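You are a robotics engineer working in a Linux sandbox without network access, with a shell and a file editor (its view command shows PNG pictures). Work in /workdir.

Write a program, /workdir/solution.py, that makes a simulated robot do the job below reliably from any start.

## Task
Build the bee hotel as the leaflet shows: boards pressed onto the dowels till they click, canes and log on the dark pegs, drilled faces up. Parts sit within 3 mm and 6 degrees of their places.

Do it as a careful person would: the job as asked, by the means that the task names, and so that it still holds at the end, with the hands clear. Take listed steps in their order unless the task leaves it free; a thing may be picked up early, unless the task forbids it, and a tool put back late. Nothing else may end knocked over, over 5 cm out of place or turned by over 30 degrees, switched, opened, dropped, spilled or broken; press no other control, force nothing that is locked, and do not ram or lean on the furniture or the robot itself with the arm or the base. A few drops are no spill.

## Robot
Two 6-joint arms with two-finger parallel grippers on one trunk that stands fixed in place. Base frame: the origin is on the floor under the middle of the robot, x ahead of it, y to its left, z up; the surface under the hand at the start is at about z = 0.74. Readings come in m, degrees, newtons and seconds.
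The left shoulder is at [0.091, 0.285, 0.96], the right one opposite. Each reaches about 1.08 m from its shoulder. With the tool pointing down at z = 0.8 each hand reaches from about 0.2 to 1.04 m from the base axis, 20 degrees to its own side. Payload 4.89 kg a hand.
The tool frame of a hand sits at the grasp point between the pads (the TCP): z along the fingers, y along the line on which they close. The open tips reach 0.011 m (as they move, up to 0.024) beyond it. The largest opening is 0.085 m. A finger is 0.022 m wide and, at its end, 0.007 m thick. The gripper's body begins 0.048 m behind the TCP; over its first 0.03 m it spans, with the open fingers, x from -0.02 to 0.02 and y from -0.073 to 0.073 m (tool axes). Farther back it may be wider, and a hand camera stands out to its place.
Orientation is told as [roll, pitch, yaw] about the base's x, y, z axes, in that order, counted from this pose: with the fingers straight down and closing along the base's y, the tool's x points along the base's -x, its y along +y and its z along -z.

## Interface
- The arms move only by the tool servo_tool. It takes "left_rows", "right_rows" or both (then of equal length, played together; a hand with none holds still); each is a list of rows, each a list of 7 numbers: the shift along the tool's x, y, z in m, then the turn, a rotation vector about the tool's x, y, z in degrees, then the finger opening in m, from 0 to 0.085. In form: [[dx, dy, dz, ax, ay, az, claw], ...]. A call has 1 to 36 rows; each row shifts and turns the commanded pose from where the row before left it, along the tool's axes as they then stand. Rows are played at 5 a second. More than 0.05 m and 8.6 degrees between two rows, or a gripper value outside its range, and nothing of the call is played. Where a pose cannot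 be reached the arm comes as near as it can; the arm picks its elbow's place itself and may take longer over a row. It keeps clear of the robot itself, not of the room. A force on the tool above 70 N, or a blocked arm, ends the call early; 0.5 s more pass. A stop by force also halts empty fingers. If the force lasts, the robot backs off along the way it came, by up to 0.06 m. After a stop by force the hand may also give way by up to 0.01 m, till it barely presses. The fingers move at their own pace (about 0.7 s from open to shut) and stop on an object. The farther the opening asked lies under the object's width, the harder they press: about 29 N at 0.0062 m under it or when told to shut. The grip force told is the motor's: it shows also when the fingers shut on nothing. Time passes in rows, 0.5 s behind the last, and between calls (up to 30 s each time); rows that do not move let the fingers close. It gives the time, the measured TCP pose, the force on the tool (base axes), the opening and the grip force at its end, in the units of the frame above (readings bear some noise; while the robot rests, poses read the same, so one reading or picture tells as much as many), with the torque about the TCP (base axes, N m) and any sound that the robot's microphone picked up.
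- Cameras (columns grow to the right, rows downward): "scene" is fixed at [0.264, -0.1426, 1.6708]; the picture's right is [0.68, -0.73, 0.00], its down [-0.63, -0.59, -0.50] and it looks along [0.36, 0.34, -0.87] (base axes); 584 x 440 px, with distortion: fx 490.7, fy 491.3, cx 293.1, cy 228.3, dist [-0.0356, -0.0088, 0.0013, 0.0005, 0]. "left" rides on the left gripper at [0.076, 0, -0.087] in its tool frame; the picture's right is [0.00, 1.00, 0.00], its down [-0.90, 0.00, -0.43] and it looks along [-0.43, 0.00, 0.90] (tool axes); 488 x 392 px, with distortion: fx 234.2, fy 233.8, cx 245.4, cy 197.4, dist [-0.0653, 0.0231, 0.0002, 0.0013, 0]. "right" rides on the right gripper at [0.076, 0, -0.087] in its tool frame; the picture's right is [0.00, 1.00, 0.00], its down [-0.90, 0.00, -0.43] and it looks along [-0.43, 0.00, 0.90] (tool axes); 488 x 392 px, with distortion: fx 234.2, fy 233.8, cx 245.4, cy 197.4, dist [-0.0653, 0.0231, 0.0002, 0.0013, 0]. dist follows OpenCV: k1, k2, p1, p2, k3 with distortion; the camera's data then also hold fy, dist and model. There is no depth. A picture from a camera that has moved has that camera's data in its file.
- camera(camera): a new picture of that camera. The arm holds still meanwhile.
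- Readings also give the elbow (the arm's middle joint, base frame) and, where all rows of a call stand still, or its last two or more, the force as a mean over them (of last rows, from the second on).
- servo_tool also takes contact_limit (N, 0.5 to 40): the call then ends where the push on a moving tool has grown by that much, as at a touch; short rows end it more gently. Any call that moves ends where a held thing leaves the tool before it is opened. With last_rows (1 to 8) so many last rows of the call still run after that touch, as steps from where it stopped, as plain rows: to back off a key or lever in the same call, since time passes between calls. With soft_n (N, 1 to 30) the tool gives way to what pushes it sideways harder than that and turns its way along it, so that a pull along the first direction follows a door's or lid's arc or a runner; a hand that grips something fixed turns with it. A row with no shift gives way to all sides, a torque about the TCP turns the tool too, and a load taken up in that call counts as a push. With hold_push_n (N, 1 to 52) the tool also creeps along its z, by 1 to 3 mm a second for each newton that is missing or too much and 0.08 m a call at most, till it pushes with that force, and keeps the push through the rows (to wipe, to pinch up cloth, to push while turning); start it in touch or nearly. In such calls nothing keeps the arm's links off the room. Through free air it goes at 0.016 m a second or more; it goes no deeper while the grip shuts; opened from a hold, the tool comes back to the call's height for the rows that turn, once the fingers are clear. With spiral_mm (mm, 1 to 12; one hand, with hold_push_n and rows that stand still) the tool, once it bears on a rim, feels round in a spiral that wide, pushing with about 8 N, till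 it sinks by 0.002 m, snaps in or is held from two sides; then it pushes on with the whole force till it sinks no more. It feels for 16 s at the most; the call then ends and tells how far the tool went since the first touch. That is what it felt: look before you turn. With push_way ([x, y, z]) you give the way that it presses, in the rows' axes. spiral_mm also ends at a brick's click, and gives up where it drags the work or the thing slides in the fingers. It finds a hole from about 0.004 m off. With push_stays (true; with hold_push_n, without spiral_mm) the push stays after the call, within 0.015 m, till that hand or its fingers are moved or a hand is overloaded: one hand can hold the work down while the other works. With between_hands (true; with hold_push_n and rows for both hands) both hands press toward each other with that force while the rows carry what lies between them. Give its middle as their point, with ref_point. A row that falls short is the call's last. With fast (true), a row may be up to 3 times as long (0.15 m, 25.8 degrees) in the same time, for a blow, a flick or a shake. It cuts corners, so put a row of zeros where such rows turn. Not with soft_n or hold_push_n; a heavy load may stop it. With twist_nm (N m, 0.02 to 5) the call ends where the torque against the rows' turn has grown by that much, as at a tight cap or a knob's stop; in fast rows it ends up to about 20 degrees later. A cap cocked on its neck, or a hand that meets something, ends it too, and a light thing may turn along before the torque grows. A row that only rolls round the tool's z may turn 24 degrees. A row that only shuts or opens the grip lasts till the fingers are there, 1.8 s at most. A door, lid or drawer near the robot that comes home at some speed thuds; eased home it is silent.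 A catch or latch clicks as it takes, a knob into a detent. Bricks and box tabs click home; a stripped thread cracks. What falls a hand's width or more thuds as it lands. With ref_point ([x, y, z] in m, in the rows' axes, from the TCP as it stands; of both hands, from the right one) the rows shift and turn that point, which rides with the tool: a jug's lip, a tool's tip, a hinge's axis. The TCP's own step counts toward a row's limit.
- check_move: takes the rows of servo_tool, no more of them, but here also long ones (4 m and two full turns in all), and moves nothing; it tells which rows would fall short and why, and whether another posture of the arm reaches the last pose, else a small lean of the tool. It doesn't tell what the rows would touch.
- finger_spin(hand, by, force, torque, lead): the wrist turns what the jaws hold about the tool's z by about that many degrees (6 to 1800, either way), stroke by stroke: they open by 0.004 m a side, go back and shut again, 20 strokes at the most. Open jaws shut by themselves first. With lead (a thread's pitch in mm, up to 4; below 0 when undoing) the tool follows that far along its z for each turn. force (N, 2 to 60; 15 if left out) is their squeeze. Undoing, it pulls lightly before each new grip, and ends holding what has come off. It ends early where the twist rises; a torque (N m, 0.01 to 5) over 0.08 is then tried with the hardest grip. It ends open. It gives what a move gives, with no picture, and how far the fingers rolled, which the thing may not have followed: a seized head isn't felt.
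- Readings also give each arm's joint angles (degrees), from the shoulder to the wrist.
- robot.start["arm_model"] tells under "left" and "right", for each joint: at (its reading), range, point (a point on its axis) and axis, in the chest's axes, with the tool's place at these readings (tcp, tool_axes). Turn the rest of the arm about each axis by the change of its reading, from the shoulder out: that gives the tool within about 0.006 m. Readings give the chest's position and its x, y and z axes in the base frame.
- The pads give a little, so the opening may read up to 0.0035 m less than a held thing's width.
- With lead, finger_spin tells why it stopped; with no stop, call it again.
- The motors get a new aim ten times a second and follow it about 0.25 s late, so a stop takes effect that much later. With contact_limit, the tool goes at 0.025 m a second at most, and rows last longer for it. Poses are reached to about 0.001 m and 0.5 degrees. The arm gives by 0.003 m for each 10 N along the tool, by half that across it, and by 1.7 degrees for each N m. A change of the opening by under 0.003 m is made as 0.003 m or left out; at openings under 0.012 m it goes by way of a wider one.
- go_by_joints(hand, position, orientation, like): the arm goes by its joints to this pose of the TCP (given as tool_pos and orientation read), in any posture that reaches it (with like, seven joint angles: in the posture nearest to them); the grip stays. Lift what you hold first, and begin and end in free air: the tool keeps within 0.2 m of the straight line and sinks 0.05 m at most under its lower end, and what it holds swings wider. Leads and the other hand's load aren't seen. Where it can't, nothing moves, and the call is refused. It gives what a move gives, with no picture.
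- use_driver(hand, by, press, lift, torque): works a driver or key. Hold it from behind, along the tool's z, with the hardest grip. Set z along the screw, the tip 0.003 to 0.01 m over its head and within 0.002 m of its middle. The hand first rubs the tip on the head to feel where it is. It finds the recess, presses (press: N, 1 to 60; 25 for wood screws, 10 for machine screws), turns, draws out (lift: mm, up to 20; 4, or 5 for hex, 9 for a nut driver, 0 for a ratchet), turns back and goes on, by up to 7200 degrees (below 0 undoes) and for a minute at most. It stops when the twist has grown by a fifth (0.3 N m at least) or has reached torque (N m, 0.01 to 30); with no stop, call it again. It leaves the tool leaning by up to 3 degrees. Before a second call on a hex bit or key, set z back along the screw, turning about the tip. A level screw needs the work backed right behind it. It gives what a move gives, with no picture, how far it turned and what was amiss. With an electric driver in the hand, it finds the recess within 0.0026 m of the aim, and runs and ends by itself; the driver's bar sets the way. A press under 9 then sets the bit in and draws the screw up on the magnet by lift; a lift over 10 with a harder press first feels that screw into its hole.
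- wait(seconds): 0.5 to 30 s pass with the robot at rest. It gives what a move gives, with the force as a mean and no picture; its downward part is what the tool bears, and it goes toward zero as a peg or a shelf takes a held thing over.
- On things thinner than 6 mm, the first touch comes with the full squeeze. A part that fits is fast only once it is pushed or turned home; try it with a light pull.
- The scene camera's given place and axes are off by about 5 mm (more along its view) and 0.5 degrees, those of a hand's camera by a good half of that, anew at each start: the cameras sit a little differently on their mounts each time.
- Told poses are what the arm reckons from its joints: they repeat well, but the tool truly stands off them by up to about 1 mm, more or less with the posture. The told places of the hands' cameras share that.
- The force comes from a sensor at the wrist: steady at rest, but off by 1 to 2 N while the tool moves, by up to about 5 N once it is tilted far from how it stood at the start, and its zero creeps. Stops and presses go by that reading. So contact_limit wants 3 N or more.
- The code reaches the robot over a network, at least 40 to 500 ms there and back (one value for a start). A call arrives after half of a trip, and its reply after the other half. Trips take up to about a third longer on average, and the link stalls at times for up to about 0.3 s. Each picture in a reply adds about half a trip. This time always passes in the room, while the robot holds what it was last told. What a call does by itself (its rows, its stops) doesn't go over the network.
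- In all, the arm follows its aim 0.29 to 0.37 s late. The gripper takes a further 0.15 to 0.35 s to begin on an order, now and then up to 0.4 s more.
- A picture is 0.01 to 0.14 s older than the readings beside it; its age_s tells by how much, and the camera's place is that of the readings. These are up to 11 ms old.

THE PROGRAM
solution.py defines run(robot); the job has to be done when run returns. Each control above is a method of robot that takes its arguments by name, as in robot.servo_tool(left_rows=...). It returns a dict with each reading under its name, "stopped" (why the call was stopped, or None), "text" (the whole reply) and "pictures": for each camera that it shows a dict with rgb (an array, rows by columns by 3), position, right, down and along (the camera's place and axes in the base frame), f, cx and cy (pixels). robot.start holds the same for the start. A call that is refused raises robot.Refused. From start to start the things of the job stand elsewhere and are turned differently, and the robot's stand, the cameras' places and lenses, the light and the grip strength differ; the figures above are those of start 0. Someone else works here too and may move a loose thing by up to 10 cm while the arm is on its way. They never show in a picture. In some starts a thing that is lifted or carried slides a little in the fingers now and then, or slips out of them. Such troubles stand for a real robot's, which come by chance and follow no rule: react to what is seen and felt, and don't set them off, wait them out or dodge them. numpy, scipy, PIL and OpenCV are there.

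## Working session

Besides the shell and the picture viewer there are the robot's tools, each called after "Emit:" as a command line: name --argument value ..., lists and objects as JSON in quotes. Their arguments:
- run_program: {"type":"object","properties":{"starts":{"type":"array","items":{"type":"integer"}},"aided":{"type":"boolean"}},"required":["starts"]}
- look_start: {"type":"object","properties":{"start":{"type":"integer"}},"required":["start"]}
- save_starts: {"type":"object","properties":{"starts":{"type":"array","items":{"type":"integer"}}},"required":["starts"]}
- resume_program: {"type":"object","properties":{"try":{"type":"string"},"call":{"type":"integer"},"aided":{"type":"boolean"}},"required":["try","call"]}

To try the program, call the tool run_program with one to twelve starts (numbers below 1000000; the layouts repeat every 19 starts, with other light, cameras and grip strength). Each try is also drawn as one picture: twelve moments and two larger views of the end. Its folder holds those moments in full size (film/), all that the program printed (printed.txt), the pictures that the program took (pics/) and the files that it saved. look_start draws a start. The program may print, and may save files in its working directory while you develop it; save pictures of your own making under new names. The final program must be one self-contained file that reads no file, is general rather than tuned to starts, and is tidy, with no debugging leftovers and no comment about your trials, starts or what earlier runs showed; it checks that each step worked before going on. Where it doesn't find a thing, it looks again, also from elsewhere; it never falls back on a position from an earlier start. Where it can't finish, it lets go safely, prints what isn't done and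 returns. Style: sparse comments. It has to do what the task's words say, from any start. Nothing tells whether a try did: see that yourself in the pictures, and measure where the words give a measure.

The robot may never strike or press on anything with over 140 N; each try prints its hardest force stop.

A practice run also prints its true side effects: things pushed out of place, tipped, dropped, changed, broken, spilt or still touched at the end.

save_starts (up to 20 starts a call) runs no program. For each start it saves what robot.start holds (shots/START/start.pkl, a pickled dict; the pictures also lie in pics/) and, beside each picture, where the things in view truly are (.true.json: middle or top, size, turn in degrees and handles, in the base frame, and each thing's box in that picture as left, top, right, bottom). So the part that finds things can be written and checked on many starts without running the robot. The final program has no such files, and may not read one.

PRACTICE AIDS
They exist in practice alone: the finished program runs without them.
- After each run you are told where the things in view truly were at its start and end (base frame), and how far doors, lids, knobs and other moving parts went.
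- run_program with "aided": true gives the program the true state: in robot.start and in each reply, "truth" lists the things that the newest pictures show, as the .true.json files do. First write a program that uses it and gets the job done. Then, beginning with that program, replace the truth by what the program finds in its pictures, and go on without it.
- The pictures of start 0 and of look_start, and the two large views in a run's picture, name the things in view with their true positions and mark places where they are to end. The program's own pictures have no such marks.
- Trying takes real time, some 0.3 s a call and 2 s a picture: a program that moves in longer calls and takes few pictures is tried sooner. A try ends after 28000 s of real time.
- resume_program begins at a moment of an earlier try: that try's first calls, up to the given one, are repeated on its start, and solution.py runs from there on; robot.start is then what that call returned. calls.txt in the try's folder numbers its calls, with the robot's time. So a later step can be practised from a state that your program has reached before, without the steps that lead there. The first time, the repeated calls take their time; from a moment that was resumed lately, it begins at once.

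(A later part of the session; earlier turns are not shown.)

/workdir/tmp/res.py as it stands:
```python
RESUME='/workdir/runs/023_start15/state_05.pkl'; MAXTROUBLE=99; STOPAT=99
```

Emit:
run_program --starts '[39,45,47,49,51,56]' --aided true

```text
start 39: the program crashed; ended at 309 s after 144 calls; force stops 0; side effects: none; picture: runs/034_start39/film.png
truly, at the start (base frame, m): back board middle [0.832, 0.268, 0.796], turned 4.0 degrees; cross board middle [0.615, 0.428, 0.783], turned -89.0 degrees; cross board middle [0.675, 0.43, 0.783], turned -89.0 degrees; cross board middle [0.735, 0.431, 0.783], turned -89.0 degrees; side board middle [0.704, 0.107, 0.783], turned -78.0 degrees; roof board middle [0.774, 0.595, 0.798], turned -128.0 degrees; side board middle [0.716, 0.048, 0.783], turned -78.0 degrees; roof board middle [0.826, 0.554, 0.798], turned -128.0 degrees; drilled block middle [0.921, 0.035, 0.782], turned 62.0 degrees; drilled block middle [0.644, -0.031, 0.782], turned -50.0 degrees; drilled log middle [0.669, 0.284, 0.782], turned -135.0 degrees; bamboo cane middle [0.732, -0.034, 0.794], turned -101.0 degrees; bamboo cane middle [0.723, -0.081, 0.794], turned -101.0 degrees; bamboo cane middle [0.713, -0.128, 0.794], turned -101.0 degrees; bamboo cane middle [0.779, -0.043, 0.794], turned -101.0 degrees; bamboo cane middle [0.77, -0.09, 0.794], turned -101.0 degrees
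truly, at the end (base frame, m): back board middle [0.832, 0.268, 0.796], turned 4.0 degrees; cross board middle [0.615, 0.428, 0.783], turned -89.0 degrees; cross board middle [0.675, 0.43, 0.783], turned -89.0 degrees; cross board middle [0.735, 0.431, 0.783], turned -89.0 degrees; side board middle [0.704, 0.107, 0.783], turned -78.0 degrees; roof board middle [0.789, 0.307, 0.802], turned 49.0 degrees; side board middle [0.716, 0.048, 0.783], turned -78.0 degrees; roof board middle [0.826, 0.554, 0.798], turned -128.0 degrees; drilled block middle [0.921, 0.035, 0.782], turned 62.0 degrees; drilled block middle [0.644, -0.031, 0.782], turned -50.0 degrees; drilled log middle [0.669, 0.284, 0.782], turned -135.0 degrees; bamboo cane middle [0.732, -0.034, 0.794], turned -101.0 degrees; bamboo cane middle [0.723, -0.081, 0.794], turned -101.0 degrees; bamboo cane middle [0.713, -0.128, 0.794], turned -101.0 degrees; bamboo cane middle [0.779, -0.043, 0.794], turned -101.0 degrees; bamboo cane middle [0.77, -0.09, 0.794], turned -101.0 degrees
part 1: laid flat
stop

start 45: the program crashed; ended at 564 s after 323 calls; force stops 0; side effects: none; picture: runs/034_start45/film.png
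truly, at the start (base frame, m): back board middle [0.626, 0.206, 0.796], turned 0.0 degrees; cross board middle [0.673, 0.429, 0.783], turned -98.0 degrees; cross board middle [0.732, 0.42, 0.783], turned -98.0 degrees; cross board middle [0.791, 0.412, 0.783], turned -98.0 degrees; side board middle [0.829, 0.173, 0.783], turned -66.0 degrees; roof board middle [0.622, 0.575, 0.798], turned -63.0 degrees; side board middle [0.854, 0.118, 0.783], turned -66.0 degrees; roof board middle [0.68, 0.606, 0.798], turned -63.0 degrees; drilled block middle [0.583, -0.06, 0.782], turned -82.0 degrees; drilled block middle [0.556, 0.052, 0.782], turned -160.0 degrees; drilled log middle [0.715, -0.181, 0.782], turned 104.0 degrees; bamboo cane middle [0.718, -0.018, 0.794], turned -72.0 degrees; bamboo cane middle [0.733, -0.064, 0.794], turned -72.0 degrees; bamboo cane middle [0.747, -0.11, 0.794], turned -72.0 degrees; bamboo cane middle [0.764, -0.004, 0.794], turned -72.0 degrees; bamboo cane middle [0.778, -0.049, 0.794], turned -72.0 degrees
truly, at the end (base frame, m): back board middle [0.626, 0.206, 0.796], turned 0.0 degrees; cross board middle [0.672, 0.429, 0.783], turned -98.0 degrees; cross board middle [0.732, 0.42, 0.783], turned -98.0 degrees; cross board middle [0.792, 0.412, 0.783], turned -98.0 degrees; side board middle [0.829, 0.173, 0.783], turned -66.0 degrees; roof board middle [0.586, 0.248, 0.802], turned -135.0 degrees; side board middle [0.854, 0.118, 0.783], turned -66.0 degrees; roof board middle [0.68, 0.606, 0.798], turned -63.0 degrees; drilled block middle [0.583, -0.06, 0.782], turned -82.0 degrees; drilled block middle [0.556, 0.052, 0.782], turned -160.0 degrees; drilled log middle [0.715, -0.181, 0.782], turned 104.0 degrees; bamboo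 cane middle [0.718, -0.018, 0.794], turned -72.0 degrees; bamboo cane middle [0.733, -0.064, 0.794], turned -72.0 degrees; bamboo cane middle [0.747, -0.11, 0.794], turned -72.0 degrees; bamboo cane middle [0.764, -0.004, 0.794], turned -72.0 degrees; bamboo cane middle [0.778, -0.049, 0.794], turned -72.0 degrees
part 1: laid flat
part 1: the left hand met something on its way down
stop

start 47: the program crashed; ended at 602 s after 254 calls; force stops 0; side effects: none; picture: runs/034_start47/film.png
truly, at the start (base frame, m): back board middle [0.812, 0.305, 0.796], turned 112.0 degrees; cross board middle [0.637, 0.474, 0.783], turned -88.0 degrees; cross board middle [0.697, 0.476, 0.783], turned -88.0 degrees; cross board middle [0.757, 0.479, 0.783], turned -88.0 degrees; side board middle [0.784, 0.13, 0.783], turned -97.0 degrees; roof board middle [0.689, 0.629, 0.798], turned -64.0 degrees; side board middle [0.776, 0.07, 0.783], turned -97.0 degrees; roof board middle [0.749, 0.658, 0.798], turned -64.0 degrees; drilled block middle [0.598, 0.302, 0.782], turned -54.0 degrees; drilled block middle [0.916, -0.172, 0.782], turned -171.0 degrees; drilled log middle [0.593, -0.028, 0.782], turned -111.0 degrees; bamboo cane middle [0.78, 0.008, 0.794], turned -91.0 degrees; bamboo cane middle [0.78, -0.04, 0.794], turned -91.0 degrees; bamboo cane middle [0.779, -0.088, 0.794], turned -91.0 degrees; bamboo cane middle [0.828, 0.008, 0.794], turned -91.0 degrees; bamboo cane middle [0.828, -0.04, 0.794], turned -91.0 degrees
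truly, at the end (base frame, m): back board middle [0.812, 0.305, 0.796], turned 112.0 degrees; cross board middle [0.637, 0.474, 0.783], turned -88.0 degrees; cross board middle [0.697, 0.476, 0.783], turned -88.0 degrees; cross board middle [0.757, 0.479, 0.783], turned -87.0 degrees; side board middle [0.784, 0.13, 0.783], turned -97.0 degrees; roof board middle [0.789, 0.252, 0.802], turned -22.0 degrees; side board middle [0.776, 0.07, 0.783], turned -97.0 degrees; roof board middle [0.723, 0.634, 0.798], turned -42.0 degrees; drilled block middle [0.598, 0.302, 0.782], turned -54.0 degrees; drilled block middle [0.916, -0.172, 0.782], turned -171.0 degrees; drilled log middle [0.593, -0.028, 0.782], turned -111.0 degrees; bamboo cane middle [0.78, 0.008, 0.794], turned -91.0 degrees; bamboo cane middle [0.78, -0.04, 0.794], turned -91.0 degrees; bamboo cane middle [0.779, -0.088, 0.794], turned -91.0 degrees; bamboo cane middle [0.828, 0.008, 0.794], turned -91.0 degrees; bamboo cane middle [0.828, -0.04, 0.794], turned -91.0 degrees
part 1: laid flat
stop

start 49: the program crashed; ended at 854 s after 350 calls; force stops 0; side effects: none; picture: runs/034_start49/film.png
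truly, at the start (base frame, m): back board middle [0.813, 0.237, 0.796], turned 82.0 degrees; cross board middle [0.66, 0.438, 0.783], turned -89.0 degrees; cross board middle [0.72, 0.439, 0.783], turned -89.0 degrees; cross board middle [0.78, 0.439, 0.783], turned -89.0 degrees; side board middle [0.964, 0.091, 0.783], turned -104.0 degrees; roof board middle [0.755, 0.574, 0.798], turned -93.0 degrees; side board middle [0.95, 0.033, 0.783], turned -104.0 degrees; roof board middle [0.821, 0.571, 0.798], turned -93.0 degrees; drilled block middle [0.66, 0.197, 0.782], turned -73.0 degrees; drilled block middle [0.747, 0.07, 0.782], turned -147.0 degrees; drilled log middle [0.661, -0.057, 0.782], turned 125.0 degrees; bamboo cane middle [0.779, -0.131, 0.794], turned -67.0 degrees; bamboo cane middle [0.798, -0.175, 0.794], turned -67.0 degrees; bamboo cane middle [0.817, -0.219, 0.794], turned -67.0 degrees; bamboo cane middle [0.823, -0.112, 0.794], turned -67.0 degrees; bamboo cane middle [0.843, -0.156, 0.794], turned -67.0 degrees
truly, at the end (base frame, m): back board middle [0.767, 0.202, 0.796], turned 86.0 degrees; cross board middle [0.63, 0.454, 0.783], turned -92.0 degrees; cross board middle [0.69, 0.452, 0.783], turned -93.0 degrees; cross board middle [0.75, 0.454, 0.783], turned -93.0 degrees; side board middle [0.964, 0.091, 0.783], turned -104.0 degrees; roof board middle [0.722, 0.166, 0.802], turned 131.0 degrees; side board middle [0.95, 0.033, 0.783], turned -104.0 degrees; roof board middle [0.821, 0.571, 0.798], turned -93.0 degrees; drilled block middle [0.656, 0.195, 0.782], turned -71.0 degrees; drilled block middle [0.747, 0.07, 0.782], turned -147.0 degrees; drilled log middle [0.661, -0.057, 0.782], turned 125.0 degrees; bamboo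 cane middle [0.779, -0.131, 0.794], turned -67.0 degrees; bamboo cane middle [0.798, -0.175, 0.794], turned -67.0 degrees; bamboo cane middle [0.817, -0.219, 0.794], turned -67.0 degrees; bamboo cane middle [0.823, -0.112, 0.794], turned -67.0 degrees; bamboo cane middle [0.843, -0.156, 0.794], turned -67.0 degrees
part 1: laid flat
stop

start 51: the program crashed; ended at 508 s after 258 calls; force stops 0; side effects: none; picture: runs/034_start51/film.png
truly, at the start (base frame, m): back board middle [0.667, 0.104, 0.796], turned -92.0 degrees; cross board middle [0.591, 0.255, 0.783], turned -88.0 degrees; cross board middle [0.651, 0.257, 0.783], turned -88.0 degrees; cross board middle [0.711, 0.259, 0.783], turned -88.0 degrees; side board middle [0.668, -0.075, 0.783], turned -109.0 degrees; roof board middle [0.755, 0.437, 0.798], turned -117.0 degrees; side board middle [0.649, -0.132, 0.783], turned -109.0 degrees; roof board middle [0.813, 0.407, 0.798], turned -117.0 degrees; drilled block middle [0.525, 0.145, 0.782], turned 77.0 degrees; drilled block middle [0.537, -0.226, 0.782], turned 72.0 degrees; drilled log middle [0.846, -0.203, 0.782], turned 148.0 degrees; bamboo cane middle [0.652, -0.207, 0.794], turned -88.0 degrees; bamboo cane middle [0.654, -0.255, 0.794], turned -88.0 degrees; bamboo cane middle [0.655, -0.303, 0.794], turned -88.0 degrees; bamboo cane middle [0.7, -0.206, 0.794], turned -88.0 degrees; bamboo cane middle [0.702, -0.254, 0.794], turned -88.0 degrees
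truly, at the end (base frame, m): back board middle [0.667, 0.104, 0.796], turned -92.0 degrees; cross board middle [0.591, 0.255, 0.783], turned -88.0 degrees; cross board middle [0.652, 0.249, 0.783], turned -87.0 degrees; cross board middle [0.711, 0.259, 0.783], turned -88.0 degrees; side board middle [0.668, -0.075, 0.783], turned -109.0 degrees; roof board middle [0.456, 0.384, 0.746], turned -164.0 degrees; side board middle [0.649, -0.132, 0.783], turned -109.0 degrees; roof board middle [0.813, 0.407, 0.798], turned -117.0 degrees; drilled block middle [0.525, 0.145, 0.782], turned 77.0 degrees; drilled block middle [0.537, -0.226, 0.782], turned 72.0 degrees; drilled log middle [0.846, -0.203, 0.782], turned 148.0 degrees; bamboo cane middle [0.652, -0.207, 0.794], turned -88.0 degrees; bamboo cane middle [0.654, -0.255, 0.794], turned -88.0 degrees; bamboo cane middle [0.655, -0.303, 0.794], turned -88.0 degrees; bamboo cane middle [0.7, -0.206, 0.794], turned -88.0 degrees; bamboo cane middle [0.702, -0.254, 0.794], turned -88.0 degrees
part 1: laid flat
part 1: the right hand met something on its way down
part 1: the right hand did not get where it should: None
part 1: the right hand met something on its way down
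part 1: the right hand did not get where it should: None
part 1: the right hand met something on its way down
too many troubles

start 56: the program crashed; ended at 627 s after 287 calls; force stops 0; side effects: none; picture: runs/034_start56/film.png
truly, at the start (base frame, m): back board middle [0.646, 0.117, 0.796], turned 103.0 degrees; cross board middle [0.801, 0.32, 0.783], turned -75.0 degrees; cross board middle [0.859, 0.335, 0.783], turned -75.0 degrees; cross board middle [0.917, 0.351, 0.783], turned -75.0 degrees; side board middle [0.89, 0.011, 0.783], turned -118.0 degrees; roof board middle [0.64, 0.413, 0.798], turned -123.0 degrees; side board middle [0.862, -0.042, 0.783], turned -118.0 degrees; roof board middle [0.695, 0.377, 0.798], turned -123.0 degrees; drilled block middle [0.81, 0.207, 0.782], turned 157.0 degrees; drilled block middle [0.973, -0.312, 0.782], turned -130.0 degrees; drilled log middle [0.658, -0.146, 0.782], turned 116.0 degrees; bamboo cane middle [0.755, -0.122, 0.794], turned -92.0 degrees; bamboo cane middle [0.753, -0.17, 0.794], turned -92.0 degrees; bamboo cane middle [0.752, -0.218, 0.794], turned -92.0 degrees; bamboo cane middle [0.803, -0.124, 0.794], turned -92.0 degrees; bamboo cane middle [0.801, -0.172, 0.794], turned -92.0 degrees
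truly, at the end (base frame, m): back board middle [0.645, 0.117, 0.796], turned 102.0 degrees; cross board middle [0.801, 0.32, 0.783], turned -75.0 degrees; cross board middle [0.859, 0.335, 0.783], turned -75.0 degrees; cross board middle [0.917, 0.351, 0.783], turned -75.0 degrees; side board middle [0.89, 0.011, 0.783], turned -118.0 degrees; roof board middle [0.613, 0.069, 0.802], turned -32.0 degrees; side board middle [0.862, -0.042, 0.783], turned -118.0 degrees; roof board middle [0.695, 0.377, 0.798], turned -123.0 degrees; drilled block middle [0.81, 0.207, 0.782], turned 157.0 degrees; drilled block middle [0.973, -0.312, 0.782], turned -130.0 degrees; drilled log middle [0.658, -0.146, 0.782], turned 116.0 degrees; bamboo cane middle [0.755, -0.122, 0.794], turned -92.0 degrees; bamboo cane middle [0.753, -0.17, 0.794], turned -92.0 degrees; bamboo cane middle [0.752, -0.218, 0.794], turned -92.0 degrees; bamboo cane middle [0.803, -0.124, 0.794], turned -92.0 degrees; bamboo cane middle [0.801, -0.172, 0.794], turned -92.0 degrees
part 1: laid flat
part 1: the right hand did not get where it should: None
part 1: the right hand did not get where it should: stopped in row 4 (right hand): the arm was blocked (forearm on something outside); the commanded pose is now the measured one
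stop
```

```bash
cd /workdir; ls; wc -l src/*.py; cat lg.sh; cat res.sh; cat build.sh
```

```text
acc.py
acc2.py
base.py
build.sh
cam.py
core.py
dev.py
drop.py
ds.py
exp1.py
exp10.py
exp2.py
exp3.py
exp4.py
exp5.py
exp6.py
exp7.py
exp8.py
exp9.py
lg.sh
lib.py
mont.py
pics
res.sh
runs
shots
solution.py
src
src_v1
src_v2
src_v3
src_v3b
start0
summ.py
t1.py
t10.py
t11.py
t12.py
t13.py
t14.py
t15.py
t16.py
t17.py
t18.py
t19.py
t2.py
t20.py
t21.py
t22.py
t23.py
t24.py
t25.py
t26.py
t27.py
t28.py
t29.py
t3.py
t30.py
t31.py
t32.py
t33.py
t34.py
t35.py
t36.py
t37.py
t38.py
t39.py
t4.py
t40.py
t41.py
t42.py
t43.py
t44.py
t45.py
t46.py
t47.py
t48.py
t49.py
t5.py
t50.py
t51.py
t52.py
t53.py
t54.py
t55.py
t6.py
t7.py
t8.py
t9.py
tmp
truth.py
tum.py
  407 src/a_geom.py
  171 src/b_view.py
  253 src/c_detect.py
  208 src/d_arm.py
  662 src/e_job.py
 1701 total
#!/bin/bash
# lg.sh run [from-step] [width]
awk -v s="${2:-0}" '/^checkpoint/{on=($2>=s)} on' /workdir/runs/$1/log.txt | grep -vE '^(candidate|calibrate|stock|hotel|gripped|aligned|felt|load  |pick|press|seated .* 0.[789])|> .*(touch|force on the tool changed|heard: snap|\[.hardest)' | awk '/^stray/{if(k++>0)next} !/^stray/{k=0} 1' | cut -c1-${3:-170}
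#!/bin/bash
# res.sh run step maxtrouble stopat
cd /workdir; printf "RESUME='/workdir/runs/$1/state_%02d.pkl'; MAXTROUBLE=${3:-99}; STOPAT=${4:-99}\n" $2 > tmp/res.py; ./build.sh dev.py tmp/res.py; grep "checkpoint $2 " runs/$1/*.txt -h; date
#!/bin/bash
cd /workdir; cat src/*.py "$@" > solution.py
```

```bash
cd /workdir; cat src/e_job.py
```

```text
# ---------------------------------------------------------------- the job

SLACK = 18
TRIES = 8
FLOOR_FACE = -78.5
LOOKOUTS = {
    "right": ((0.6, -0.02, 0, 0), (0.8, -0.02, 0, 0), (0.8, -0.24, 0, 0), (0.6, -0.24, 0, 0)),
    "left": ((0.58, 0.42, 60, 10), (0.78, 0.42, 60, 10), (0.8, 0.34, 0, 0), (0.8, 0.12, 0, 0), (0.6, 0.12, 0, 0), (0.6, 0.34, 0, 0)),
}

Grasp = collections.namedtuple("Grasp", "cost arm thing spin grip")


def levelled(T, like):
    """The pose like, moved and turned on the level as far as T is."""
    R = turn("z", heading((T[:3, :3] @ like[:3, :3].T)[:, 0]))
    return pose((*T[:2, 3], like[2, 3]), R @ like[:3, :3])


class Job:
    def __init__(self, robot):
        self.left, self.right = Arm(robot, "left"), Arm(robot, "right")
        self.busy, self.hotel, self.bench = self.left, None, None
        self.loose, self.fallen, self.racks, self.built = [], [], [], []
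        self.missed, self.inserting, self.unsure = [], False, False
        self.rounds = itertools.cycle(((0, 0), (0.05, 30), (-0.05, -30)))

    @property
    def things(self):
        return self.loose + [self.hotel]

    def missing(self):
        at_hand = self.loose + [arm.load for arm in (self.left, self.right) if arm.load]
        return collections.Counter(s.kind for s in STEPS[len(self.built):]) - collections.Counter(t.kind for t in at_hand)

    # ------------------------------------------------------------ getting about

    def travel(self, arm, T):
        """Goes up, over everything and down to T, with the other arm and the leaflet out of the way."""
        other = self.right if arm is self.left else self.left
        if np.linalg.norm(other.T[:3, 3] - other.rest[:3, 3]) > 0.02:
            other.fly(other.rest)
        self.busy = arm
        arm.fly(arm.above(T))
        if arm.T[2, 3] > T[2, 3] + 3 * MM:
            arm.lower(T)

    def clears(self, arm, T, width=85):
        return self.bench.clears(apply(T, gripper(width, True).wire), 5 * MM) and self.bench.clears(arm.posture(T).joints, 0.06)

    def views(self, arm, poses):
        arm.claw = arm.claw if arm.load else OPEN
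        return [self.travel(arm, T) or arm.look() for T in poses]

    def around(self, P, distance, sides, arm=None):
        """Views of a point from several sides (yaw, lean), by default with the hand that gets most of them."""
        options = []
        for a in [arm] if arm else (self.left, self.right):
            poses = [a.viewpoint(P, yaw, distance, lean) for yaw, lean in sides]
            poses = [T for T in poses if T is not None and self.clears(a, T)]
            options.append((len(poses) + 0.5 * a.side * np.sign(P[1] + 0.05), a, poses))
        return self.views(*max(options, key=lambda o: o[0])[1:])

    # ------------------------------------------------------------ finding things

    def look_over(self):
        """Views of the whole bench by the left and by the right hand, from other places than last time."""
        shift, yaw = next(self.rounds)
        right, left = [
            self.views(arm, [pose((x - abs(shift), y - shift, 1.05), facing(yaw + a, lean)) for x, y, a, lean in LOOKOUTS[arm.name]])
            for arm in (self.right, self.left)
        ]
        self.bench = Bench(left + right)
        return left, right

    def first_survey(self):
        for _ in range(3):
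            self.hotel = None
            self.left.fix[:] = np.eye(4)
            left, right = self.look_over()
            if self.find_hotel(left, BENCH):
                close = self.around(self.hotel.T[:3, 3], 0.25, ((-75, 0), (0, -12), (0, 15), (90, 0)), self.left)
                if self.calibrate(self.left, left, close, RESTING):
                    break
        else:
            raise Trouble("the back board is not to be seen")
        self.calibrate(self.right, right, [], RESTING / 1000)
        self.bench = Bench(left + right)
        for kind, count in self.missing().items():
            self.loose += detect(kind, count, left + right, self.things)
        for thing in self.loose:
            if thing.kind == "cane" or thing.kind in DOWEL_SPAN:
                self.racks.append(Thing("stand" if thing.kind == "cane" else "rack", thing.T))
        self.take_stock(left + right, BENCH)

    def survey(self):
        left, right = self.look_over()
        self.find_hotel(left + right, BENCH)
        self.take_stock(left + right, BENCH)

    def find_hotel(self, views, area):
        """Finds the hotel by its red ridge post and its outline."""
        last = self.hotel or Thing("back", pose((TABLE + PLATE) * UP))
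        poses = [T for _, T in candidates(last, TOPS["roof"], views, area, 5)] + [last.T] * bool(self.hotel)
        fits = [fit(Thing("back", T, shape=last.shape), views, reaches=(6, 4, 3, 2)) for T in poses]
        note("find_hotel", [round(r[1], 2) for r in fits])  #dev
        T, share = max(fits, key=lambda f: f[1], default=(None, 0))
        if share > 0.55:
            self.hotel = Thing("back", levelled(T, last.T), shape=last.shape)
        return share > 0.55

    def calibrate(self, arm, far, close, free):
        """Corrects the pose of a hand's camera on the back board."""
        fits = [(0.6, self.hotel.T, np.eye(4))]
        for x, y in itertools.product((0, -5, 5), repeat=2):
            arm.fix[:] = pose((x * MM, y * MM, 0))
            board = Thing("back", fit(self.hotel, far, free=free, reaches=(8, 6, 4))[0])
            T, share = fit(board, far + close, free=free, reaches=(8, 6, 4, 3, 2, 1.5), calibrate=True)
            note("calibrate", arm.name, show(T), share, tshow(arm.fix))  #dev
            fits.append((share, T, arm.fix.copy()))
            if share > 0.82:
                break
        share, T, arm.fix[:] = max(fits, key=lambda f: f[0])
        self.hotel.T = levelled(T, self.hotel.T)
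        return share > 0.6

    def sight_hotel(self, view, step=None):
        """Takes the hotel's pose from a view of the left hand. Returns whether it still stands about where it stood."""
        newest = [Thing(step.kind, self.hotel.T @ step.place)] if step else []
        T, share = refit(self.hotel, [view], self.loose + newest)
        note("hotel", show(T), share)  #dev
        if share < 0.55:
            middle = self.hotel.T[:3, 3]
            views = self.around(middle, 0.33, ((-45, 0), (0, 0), (45, 0)), self.left)
            if not views or not self.find_hotel(views, middle[:2] + [[-0.26], [0.26]]):
                raise Trouble("the hotel is not where it was")
            return False
        moved = apart(self.hotel.shape, self.hotel.T, T)
        self.hotel.T = levelled(T, self.hotel.T)
        return moved < 4 * MM

    def take_stock(self, views, area):
        """Checks the loose parts against the views, and follows up in an area what looks like a missing one."""
        for thing in list(self.loose):
            blockers = [(t.shape, t.T) for t in self.things if t is not thing]
            clear = [view for view in views if view.sees(apply(thing.T, thing.shape.wire), blockers).mean() > 0.7]
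            if len(clear) > 1:
                T, share = refit(thing, clear, self.things)
                note("stock", thing.kind, show(T), share)  #dev
                thing.T = levelled(T, thing.T)
                if share < 0.45:
                    self.loose.remove(thing)
        for kind in self.missing():
            tried = []
            for thing, share in strays(kind, views, self.things, area):
                note("stray", kind, show(thing.T), share, true_load(None, thing))  #dev
                new = thing.possible(self.things) and all(np.linalg.norm(thing.middle - P) > 0.02 for P in tried)
                if new and share > 0.45 and self.missing()[kind] and len(tried) < 3:
                    tried.append(thing.middle)
                    self.examine(thing)

    def examine(self, thing):
        """Looks at a part from all sides. If it is there, tells its drilled face and adds it to the loose ones."""
        kind, near = thing.kind, thing.middle
        views = self.around(near, 0.24, ((-90, 25), (-30, 20), (30, 20), (90, 25)))
        if len(views) < 2:
            return False
        T, share = settle(thing, views, self.things)
        if share < 0.85:
            fits = [(t.T, s) for t, s in strays(kind, views, self.things, near[:2] + [[-0.08], [0.08]])]
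            T, share = max([(T, share)] + fits, key=lambda f: f[1])
        options = [Thing(kind, T @ flip) for flip in flips(kind)]
        verdicts = [0.01 * t.T[2, 2] + (kind != "cane" and drilled(t, views, self.things)) for t in options]
        thing = Thing(kind, laid(options[np.argmax(verdicts)]))
        note("examine", kind, show(thing.T), share, np.round(verdicts, 2), "tilt", angle(thing.T[:3, 2], UP), "tint", tint(thing, views, self.things), thing.possible(self.things), true_load(None, thing))  #dev
        found = share > 0.6 and thing.possible(self.things) and tint(thing, views, self.things) > 0.4
        if found:
            self.loose.append(thing)
            self.fallen.append(thing)
        return found

    def search(self, near):
        """Looks for what is missing: round a point, then all over the bench."""
        P = np.r_[near[:2], TABLE + 0.03]
        views = self.around(P, 0.34, ((-70, 10), (0, -15), (0, 15), (70, 10)))
        if len(views) > 1:
            self.take_stock(views, P[:2] + [[-0.18], [0.18]])
        if self.missing():
            self.survey()

    def bare_spots(self, near, room):
        """Spots of bare table, the better first: near a point, with that much room, and back from the table's edge."""
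        spots = self.bench.cells[::10, ::10].reshape(-1, 3)
        rooms = self.bench.room(spots)
        for thing in self.things:
            rooms = np.minimum(rooms, thing.distances(spots))
        costs = np.linalg.norm(spots - near, axis=1) - 10 * np.minimum(rooms, room) + 2 * (self.bench.front + 0.14 - spots[:, 0]).clip(0)
        order = np.argsort(costs)
        return spots[order[rooms[order] > 0.025]]

    def gauge_load(self, step):
        """Measures the left hand's load on the way to the hotel, turned as it is to go in, with bare table behind it."""
        arm = self.left
        T = arm.above(self.goal(step))
        eye, foot = (T @ MOUNT)[:3, 3], (T @ arm.load.H)[:3, 3]
        behind = eye + (foot - eye) * (eye[2] - TABLE) / (eye[2] - foot[2])
        poses = (shifted(T, P - behind) for P in self.bare_spots(behind + (arm.T - T)[:3, 3] * [0.3, 0.3, 0], 0.05))
        self.travel(arm, next((W for W in poses if self.bench.front + 0.07 < W[0, 3] < LANE and arm.reaches(W) and self.clears(arm, W)), T))
        arm.gauge(arm.look())
        if (SIZE[step.kind][2] * MM - apply(inv(arm.load.H), tip(arm.opening) * UP)[2]) < 7 * MM:
            raise Trouble(f"the {step.kind} has slid too far in the fingers")

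    # ------------------------------------------------------------ fetching

    def cost(self, arm, T, width, thing=None):
        """How awkward a grasp pose is; inf where it is out of reach or the hand has no room."""
        top, opening = raised(T, 0.135), min(width + SLACK, 85)
        if not (over_table(T, width) and arm.reaches(T, top) and self.clears(arm, T, opening)):
            return np.inf
        hand, room = gripper(opening, True), 0.008
        for t in self.things + self.racks:
            if t is not thing and room > 1.5 * MM and np.linalg.norm(t.middle - T[:3, 3]) < 0.25:
                room = min(room, gap(hand, T, t.shape, t.T, room))
        if room <= 1.5 * MM:
            return np.inf
        P = apply(T, hand.wire)
        risk = np.mean((self.bench.room(P) < 0) & (P[:, 2] < TABLE + 0.06))
        missed = sum(apart(hand, T, M) < 0.04 for M in self.missed)
        spare, _, roll, _ = arm.posture(top)
        lean = angle(T[:3, 2], -UP)
        return abs(roll) / 120 + lean / 40 + (lean / 40) ** 2 + (0.008 - room) * 300 + max(0.04 - spare, 0) * 20 + 10 * risk + 3 * missed

    def grasps(self, things, arms, grips):
        """Workable grasps out of grips with their costs, the best first."""
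        options, found = [], []
        for thing in things:
            spins = [f @ s for f in (flips("cane") if thing.kind == "cane" else [np.eye(4)]) for s in turns(thing.kind)]
            for spin, (grip, cost) in itertools.product(spins, grips):
                _, across, down = (thing.T @ spin)[2, :3] @ grip[:3, :3]
                if down < -0.65 and abs(across) < (0.3 if thing.kind in ROUND else 0.75):
                    options.append((cost + 3 * abs(across), 3 + 3 * down, thing, spin, grip))
        for cost, leaning, thing, spin, grip in sorted(options, key=lambda o: o[0] + o[1]):
            if found and cost + leaning > min(g.cost for g in found):
                break
            for arm in arms:
                total = cost + self.cost(arm, thing.T @ spin @ grip, breadth(thing.kind, grip), thing)
                if np.isfinite(total):
                    found.append(Grasp(total, arm, thing, spin, grip))
        return sorted(found, key=lambda g: g.cost)

    def pick(self, grasp):
        _, arm, thing, spin, grip = grasp
        width = breadth(thing.kind, grip)
        arm.claw = min((width + SLACK) * MM, OPEN)
        self.missed.append(thing.T @ spin @ grip)
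        self.travel(arm, arm.above(self.missed[-1] @ pose((0, 0, -0.03))))
        self.loose.remove(thing)
        if thing.upright:
            T, share = refit(thing, [arm.look()], self.things)
            note("pick", arm.name, thing.kind, show(T), share, tshow(inv(thing.T) @ T))  #dev
            if share < 0.48 or np.linalg.norm(T[:3, 3] - thing.T[:3, 3]) > 0.01:
                raise Trouble(f"the {thing.kind} is not where it was")
            thing.T = levelled(T, thing.T)
        T = thing.T @ spin @ grip
        note("grasp", arm.name, thing.kind, show(T @ pose(R=DOWN)), width, grasp.cost)  #dev
        arm.go(arm.above(T @ pose((0, 0, -0.03))))
        if angle(T[:3, 2], -UP) > 2:
            arm.lower(T @ pose((0, 0, -0.03)))
        arm.lower(T)
        arm.seize(thing.kind, grip, T)
        self.missed.pop()

    def free_place(self, arm):
        """A pose on the table for the load, from which the left hand can take it in a better grip."""
        kind, H, width, grip = arm.load
        effort, rest = stance(kind, grip)
        if rest is None:
            raise Trouble(f"the {kind} cannot be put down as it is held")
        better = [g for g in all_grips(kind) if g[1] < effort - effort % REGRIP] or [(hold(kind, 28), 0)]
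        near = np.r_[(self.hotel.T[:2, 3] + arm.T[:2, 3]) / 2, TABLE]
        for P in self.bare_spots(near, 0.045 if rest[2, 2] > 0.9 else 0.07):
            if not self.left.reaches(raised(pose(P), 0.135) @ hold(kind, 20), spare=0.04):
                continue
            options = []
            for yaw in range(0, 360, 20):
                thing = Thing(kind, flat(*P[:2], 0, yaw) @ rest)
                T = thing.T @ grip
                if arm.reaches(T) and self.bench.room(apply(thing.T, thing.shape.corners)).min() > 0.015:
< truncated lines 291-363 >
...), repeat=2))
        for _, move in itertools.product(range(150), moves):
            total[1:-1, 1:-1] = np.minimum(total[1:-1, 1:-1], np.roll(total, move, (0, 1))[1:-1, 1:-1] + toll * np.hypot(*move))
        at = np.add(np.unravel_index(np.argmin(np.linalg.norm(P - thing.middle, axis=1)), toll.shape), 1)
        way = [thing.middle[:2]]
        while len(way) < 2 or not np.array_equal(at, last):
            last, at = at, min((at + move for move in moves), key=lambda c: total[tuple(c)] + 0.9 * np.hypot(*c - at) * toll[tuple(at - 1)])
            way.append(cells[tuple(at - 1)][:2])
        return way

    def draw_out(self, thing):
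        """Draws a part that gives no hold a stretch toward the table's edge; there a flat board is taken by its faces."""
        way = self.way_out(thing)
        lying = thing.kind in DOWEL_SPAN and apply(thing.T, thing.shape.corners)[:, 2].max() < TABLE + 0.014
        self.loose.remove(thing)
        self.slide(thing, way if lying and len(way) < 11 else way[: np.clip(len(way) - 7, 3, 25 if lying else 9)])
        for y, (arm, before, T) in self.ledges.items():
            if lying and np.linalg.norm(thing.middle[:2] - (self.bench.front + 0.018, y)) < 5 * MM:
                note("ledge", arm.name, show(T), true_load(None, thing))  #dev
                arm.claw, self.unsure = 0.04, True
                self.travel(arm, before)
                arm.lower(T)
                arm.seize(thing.kind, inv(thing.T) @ T, T)
                return self.set_down(arm)
        if not self.examine(thing):
            raise Trouble(f"the {thing.kind} has not followed the fingers")

    def draw_near(self):
        """Draws the hotel toward the left arm by what that lacks to reach over all its places."""
        arm = self.left
        lack = 0.02 - min(arm.posture(flat(*(self.hotel.T @ s.place)[:2, 3], CLEAR) @ hold(s.kind, s.depth)).spare for s in STEPS[len(self.built):])
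        if lack > 0.012:
            P = apply(self.hotel.T, (0.01, -0.05, 0))
            ways = [turn("z", a) @ unit((arm.base - P) * [1, 1, 0]) * 1.2 * lack / np.cos(np.radians(a)) for a in (0, 20, -20, 40, -40)]
            way = max(ways, key=lambda v: min(gap(self.hotel.shape, shifted(self.hotel.T, v), t.shape, t.T, 0.01) for t in self.loose + self.racks))
            self.slide(self.hotel, [P[:2], (P + way)[:2]])
            self.sight_hotel(*self.around(self.hotel.T[:3, 3], 0.25, ((0, 0),), arm))

    def plans(self, step, things):
        """Lists of grasps by preference: to build with, to bring a part near, or to stand it up."""
        kind, standing = step.kind, [t for t in things if t.upright]
        flip = min((0, 180), key=lambda a: abs(self.left.posture(self.hotel.T @ step.place @ flat(0, 0, 0, a) @ hold(kind, 20)).roll))
        yield True, self.grasps(standing, [self.left], [(hold(kind, step.depth, -step.along if flip else step.along), 0)])
        for leans in ((0,), (-15, 15), (-30, 30), (-45, 45)):
            yield False, self.grasps(standing, [self.left, self.right], [(hold(kind, 28, 0, lean), 0) for lean in leans])
        if things:
            yield False, self.grasps(things, [self.left, self.right], all_grips(kind))

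    def fetch(self, step):
        """Gets a part for the step into the left hand, a fallen one first, by way of the table where that is needed."""
        for _ in range(2 * TRIES):
            things = [t for t in self.loose if t.kind == step.kind]
            if not things:
                raise Trouble(f"no {step.kind} is to be seen")
            fallen = [t for t in things if t in self.fallen]
            groups = [fallen] if any(t.gap(self.hotel) < 0.01 for t in fallen) else [fallen, things]
            direct, grasps = next((plan for group in groups for plan in self.plans(step, group) if plan[1]), (False, None))
            if not grasps:
                self.draw_out((fallen + things)[0])
                continue
            self.unsure = not grasps[0].thing.upright
            self.pick(grasps[0])
            if direct:
                return self.gauge_load(step)
            self.set_down(grasps[0].arm)
        raise Trouble(f"the {step.kind} could not be brought near")

    # ------------------------------------------------------------ building

    def goal(self, step, height=0.0, aside=0.0, change=np.eye(4)):
        """The left tool's pose with its load that high over its place."""
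        H = self.left.load.H
        poses = [self.hotel.T @ pose(aside * step.aside + height * UP) @ change @ step.place @ flat(0, 0, 0, a) @ inv(H) for a in (0, 180)]
        if step.along:
            return min(poses, key=lambda T: (T[:3, 3] @ self.hotel.T[:3, 1]))
        return min(poses, key=lambda T: abs(self.left.posture(T).roll))

    def height(self):
        """How high the left hand's load is over the back board."""
        return (self.left.T @ self.left.load.H)[2, 3] - self.hotel.T[2, 3]

    def approach(self, step, height):
        """Brings the load down to that height beside its place, looking at it and at the hotel on the way."""
        arm, gauged = self.left, 0
        for _ in range(TRIES):
            self.travel(arm, arm.above(self.goal(step, 0, 1)))
            for low in (False, True):
                if low:
                    arm.go(arm.above(self.goal(step, 0, 1)))
                    arm.lower(self.goal(step, height, 1))
                view = arm.look()
                if gauged < 2 and arm.gauge(view, anew=False):
                    note("SLID")  #dev
                    self.gauge_load(step)
                    gauged += 1
                    break
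                if not self.sight_hotel(view):
                    break
            else:
                return
        raise Trouble("the hotel does not stand still")

    def tip_in(self, step):
        """Dips one lower edge of a block into the frame, sets it against the floor board and rights the block."""
        arm, first = self.left, step.place[0, 3] < 0

        def tipped(x, y, z, degrees):
            edge = pose(np.array([x, FLOOR_FACE + y, z]) * MM, turn("x", degrees))
            return self.goal(step, change=edge @ pose((0, 0.0235 - step.place[1, 3], 0)))

        x = 3 if first else -1.5
        arm.go(tipped(3, 3, 75, 7), pace=0.008)
        arm.align(tipped(x, 3, 73, 7), arm.load.H[:3, 3])
        arm.go(tipped(x, 3, 66, 7), pace=0.004, contact_limit=6)
        arm.go(*[tipped(x, -0.5 - k / 2, 66, 7 - 1.75 * k) for k in range(5)], pace=0.004)
        note("tipped", arm.force)  #dev
        arm.go(tipped(x, -2.5, 50, 0), pace=0.004, contact_limit=8)
        arm.go(tipped(-1.5 if first else -1, -2, 30, 0), pace=0.004, contact_limit=8)

    def insert(self, step):
        """Sets the load in its place, or lets it sink there from where the fingers run out of room.

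        Returns whether it was felt to reach the back board.
        """
        arm = self.left
        slant = step.place @ pose(R=turn("x", step.slant)) @ inv(step.place)
        hand = gripper(arm.load.width + 5, True)
        free = next(z for z in np.arange(0, 0.06, MM) if gap(hand, self.goal(step, z), self.hotel.shape, self.hotel.T) > 0.9 * MM)
        entry = 0.076 if step.kind == "block" else max(free, PIN + 0.005)
        self.approach(step, entry + 0.002)
        end, enough = free or -0.004, max(free + 0.003, 0.008)
        if step.kind == "block":
            self.tip_in(step)
        else:
            if step.slant:
                arm.go(self.goal(step, entry, change=slant), pace=0.01)
                entry, end, enough = PIN + 0.004, 0.004, 0.012
            arm.align(self.goal(step, entry, change=slant), arm.load.H[:3, 3])
            note("aligned", tshow(inv(self.goal(step, entry, change=slant) @ arm.load.H) @ arm.T @ arm.load.H), "free", free)  #dev
        arm.feel(self.height() - end, 4 if step.slant else 6)
        note("felt", 1, self.height() * 1000, arm.force)  #dev
        if self.height() > enough:
            arm.push(10, spiral_mm=3, push_way=(-arm.T[2, :3]).tolist())
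            note("spiral", self.height() * 1000, arm.force)  #dev
        if self.height() > enough:
            arm.feel(self.height() - end, 8)
        if self.height() > enough:
            raise Trouble(f"the {step.kind} does not go in")
        arm.release(0.003 if step.slant else 0.005)
        arm.move(arm.T @ pose((0, 0, -(step.depth + 5) * MM)), pace=0.008)
        if step.slant:
            self.square_up(step)
        return free < 2 * MM

    def fingers_at(self, place, x, y, z, opening=0, degrees=0):
        """The left tool's pose with the finger tips at that point (mm) of a place's frame."""
        T = self.hotel.T @ place @ pose(np.array([x, y, z]) * MM + tip(opening * MM) * UP)
        return min((T @ flat(0, 0, 0, degrees + a) @ pose(R=DOWN) for a in (0, 180)), key=lambda T: abs(self.left.posture(T).roll))

    def square_up(self, step):
        """Rights a board that leans on its dowels by clamping it against the row of canes."""
        arm, side = self.left, np.sign(step.aside[1])
        width = 43 if side > 0 else 30
        arm.move(raised(arm.T, 0.02), pace=0.01)
        arm.claw = OPEN
        arm.go(self.fingers_at(step.place, 0, (5 - width / 2) * side, 112, 85))
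        arm.lower(self.fingers_at(step.place, 0, (5 - width / 2) * side, 58, 85))
        arm.grip((width - 2) * MM)
        arm.grip((width + 14) * MM)
        arm.go(raised(arm.T, 0.06), pace=0.02)
        self.sight_hotel(arm.look(), step)

    def touch(self, step):
        """Sets the shut fingers on the part's top. Returns the tool's pose for a part that is home."""
        arm = self.left
        options = [self.fingers_at(step.place, 0, y, SIZE[step.kind][2], 0, a) for y in (0, -6, 6) for a in (0, 90)]
        T = next((T for T in options if gap(gripper(0, True), T, self.hotel.shape, self.hotel.T) > 1.5 * MM), options[0])
        arm.grip(0)
        arm.go(raised(T, max(arm.T[2, 3] - T[2, 3], 0.022)))
        if not arm.feel(arm.T[2, 3] - T[2, 3] + 0.005):
            raise Trouble(f"the {step.kind} is not felt in its place")
        note("press touch", (arm.T[2, 3] - T[2, 3]) * 1000)  #dev
        return T

    def press(self, step):
        """Presses a board till it clicks, any other part lightly, and feels whether it is home."""
        arm = self.left
        T = self.touch(step)
        if step.slant and arm.T[2, 3] - T[2, 3] > 0.005:
            self.square_up(step)
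            T = self.touch(step)
        if arm.T[2, 3] - T[2, 3] > 0.009:
            raise Trouble(f"the {step.kind} stands too high")
        for force in (28, 40) if step.kind in DOWEL_SPAN else (10,) if arm.T[2, 3] - T[2, 3] > MM else ():
            arm.push(force)
            note("pressed", force, (arm.T[2, 3] - T[2, 3]) * 1000, arm.snaps)  #dev
            if arm.snaps:
                break
        proud = arm.T[2, 3] - T[2, 3]
        arm.move(raised(arm.T, 0.03), pace=0.01)
        if proud > 2 * MM or step.kind in DOWEL_SPAN and not arm.snaps and proud > 0.5 * MM:
            raise Trouble(f"the {step.kind} is not home")

    def seated(self, step):
        """Looks whether the step's part stands in its place."""
        arm = self.left
        for yaw in (None, -30, 30):
            T = arm.above(arm.T) if yaw is None else arm.viewpoint(self.hotel.T[:3, 3] + 0.07 * UP, yaw, 0.17)
            if T is None:
                continue
            views = self.views(arm, [T])
            if not self.sight_hotel(views[0], step):
                continue
            thing = Thing(step.kind, self.hotel.T @ step.place, TABLE + PLATE)
            T, share = fit(thing, views, [self.hotel], SEATED, thing.T)
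            note("seated", tshow(inv(thing.T) @ T), share, apart(thing.shape, thing.T, T) * 1000, true_load(arm, thing))  #dev
            if share > 0.62 and apart(thing.shape, thing.T, T) < 4 * MM:
                return True
        return False

    def recover(self, step):
        """Gets the hand clear and empty and finds what is missing. Returns whether the step's part is in its place."""
        arm = self.busy
        near = arm.T[:3, 3]
        if not arm.load and arm.opening < 0.08:
            arm.grip(max(arm.opening + 0.004, 0.016))
        if arm.load:
            arm.move(raised(arm.T, 0.03), pace=0.008)
        arm.withdraw(0 if arm.load else 0.05)
        if arm.load:
            if not self.inserting:
                self.survey()
            self.inserting = False
            self.set_down(arm)
            return False
        if self.inserting and self.seated(step):
            return True
        place = Thing(step.kind, self.hotel.T @ step.place)
        if not (self.inserting and self.examine(place)):
            self.search(near)
        for thing in self.loose:
            if self.inserting and thing.kind == step.kind and thing.T[2, 2] > 0.998 and np.linalg.norm(thing.middle - place.middle) < 4 * MM:
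                self.loose.remove(thing)
                return True
        self.inserting = False
        return False

    def carry_out(self, step):
        trouble, self.inserting = None, False
        for _ in range(TRIES):
            try:
                if trouble and self.recover(step):
                    self.press(step)
                else:
                    self.draw_near()
                    self.fetch(step)
                    self.inserting, self.left.snaps = True, 0
                    if not self.insert(step) or step.kind in DOWEL_SPAN:
                        self.press(step)
                    if not self.seated(step):
                        raise Trouble(f"the {step.kind} is not seen in its place")
                self.hotel.shape = self.hotel.shape.joined(SHAPES[step.kind], step.place)
                self.built.append(step)
                return
            except Trouble as error:
                trouble = error
                print(f"part {len(self.built) + 1}: {trouble}")
                note("TROUBLE", trouble)  #dev
                stop_here()  #dev
        raise trouble

    def build(self):
        if self.hotel is None:  #dev
            self.first_survey()  #dedent
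        for step in STEPS[len(self.built):]:
            checkpoint(self)  #dev
            self.carry_out(step)

    def finish(self):
        """Stands down what is still held and takes the hands away."""
        for arm in (self.left, self.right):
            try:
                if arm.load:
                    self.set_down(arm)
                arm.fly(arm.rest)
            except Trouble as trouble:
                print(trouble)


def run(robot):
    robot = Spy(robot)  #dev
    job = Job(robot)
    restore(job)  #dev
    try:
        job.build()
    except (Trouble, robot.Refused) as trouble:
        print(f"Stopped: {trouble}. Not built in:", ", ".join(step.kind for step in STEPS[len(job.built):]))
    else:
        print("The bee hotel is built.")
    job.finish()
```

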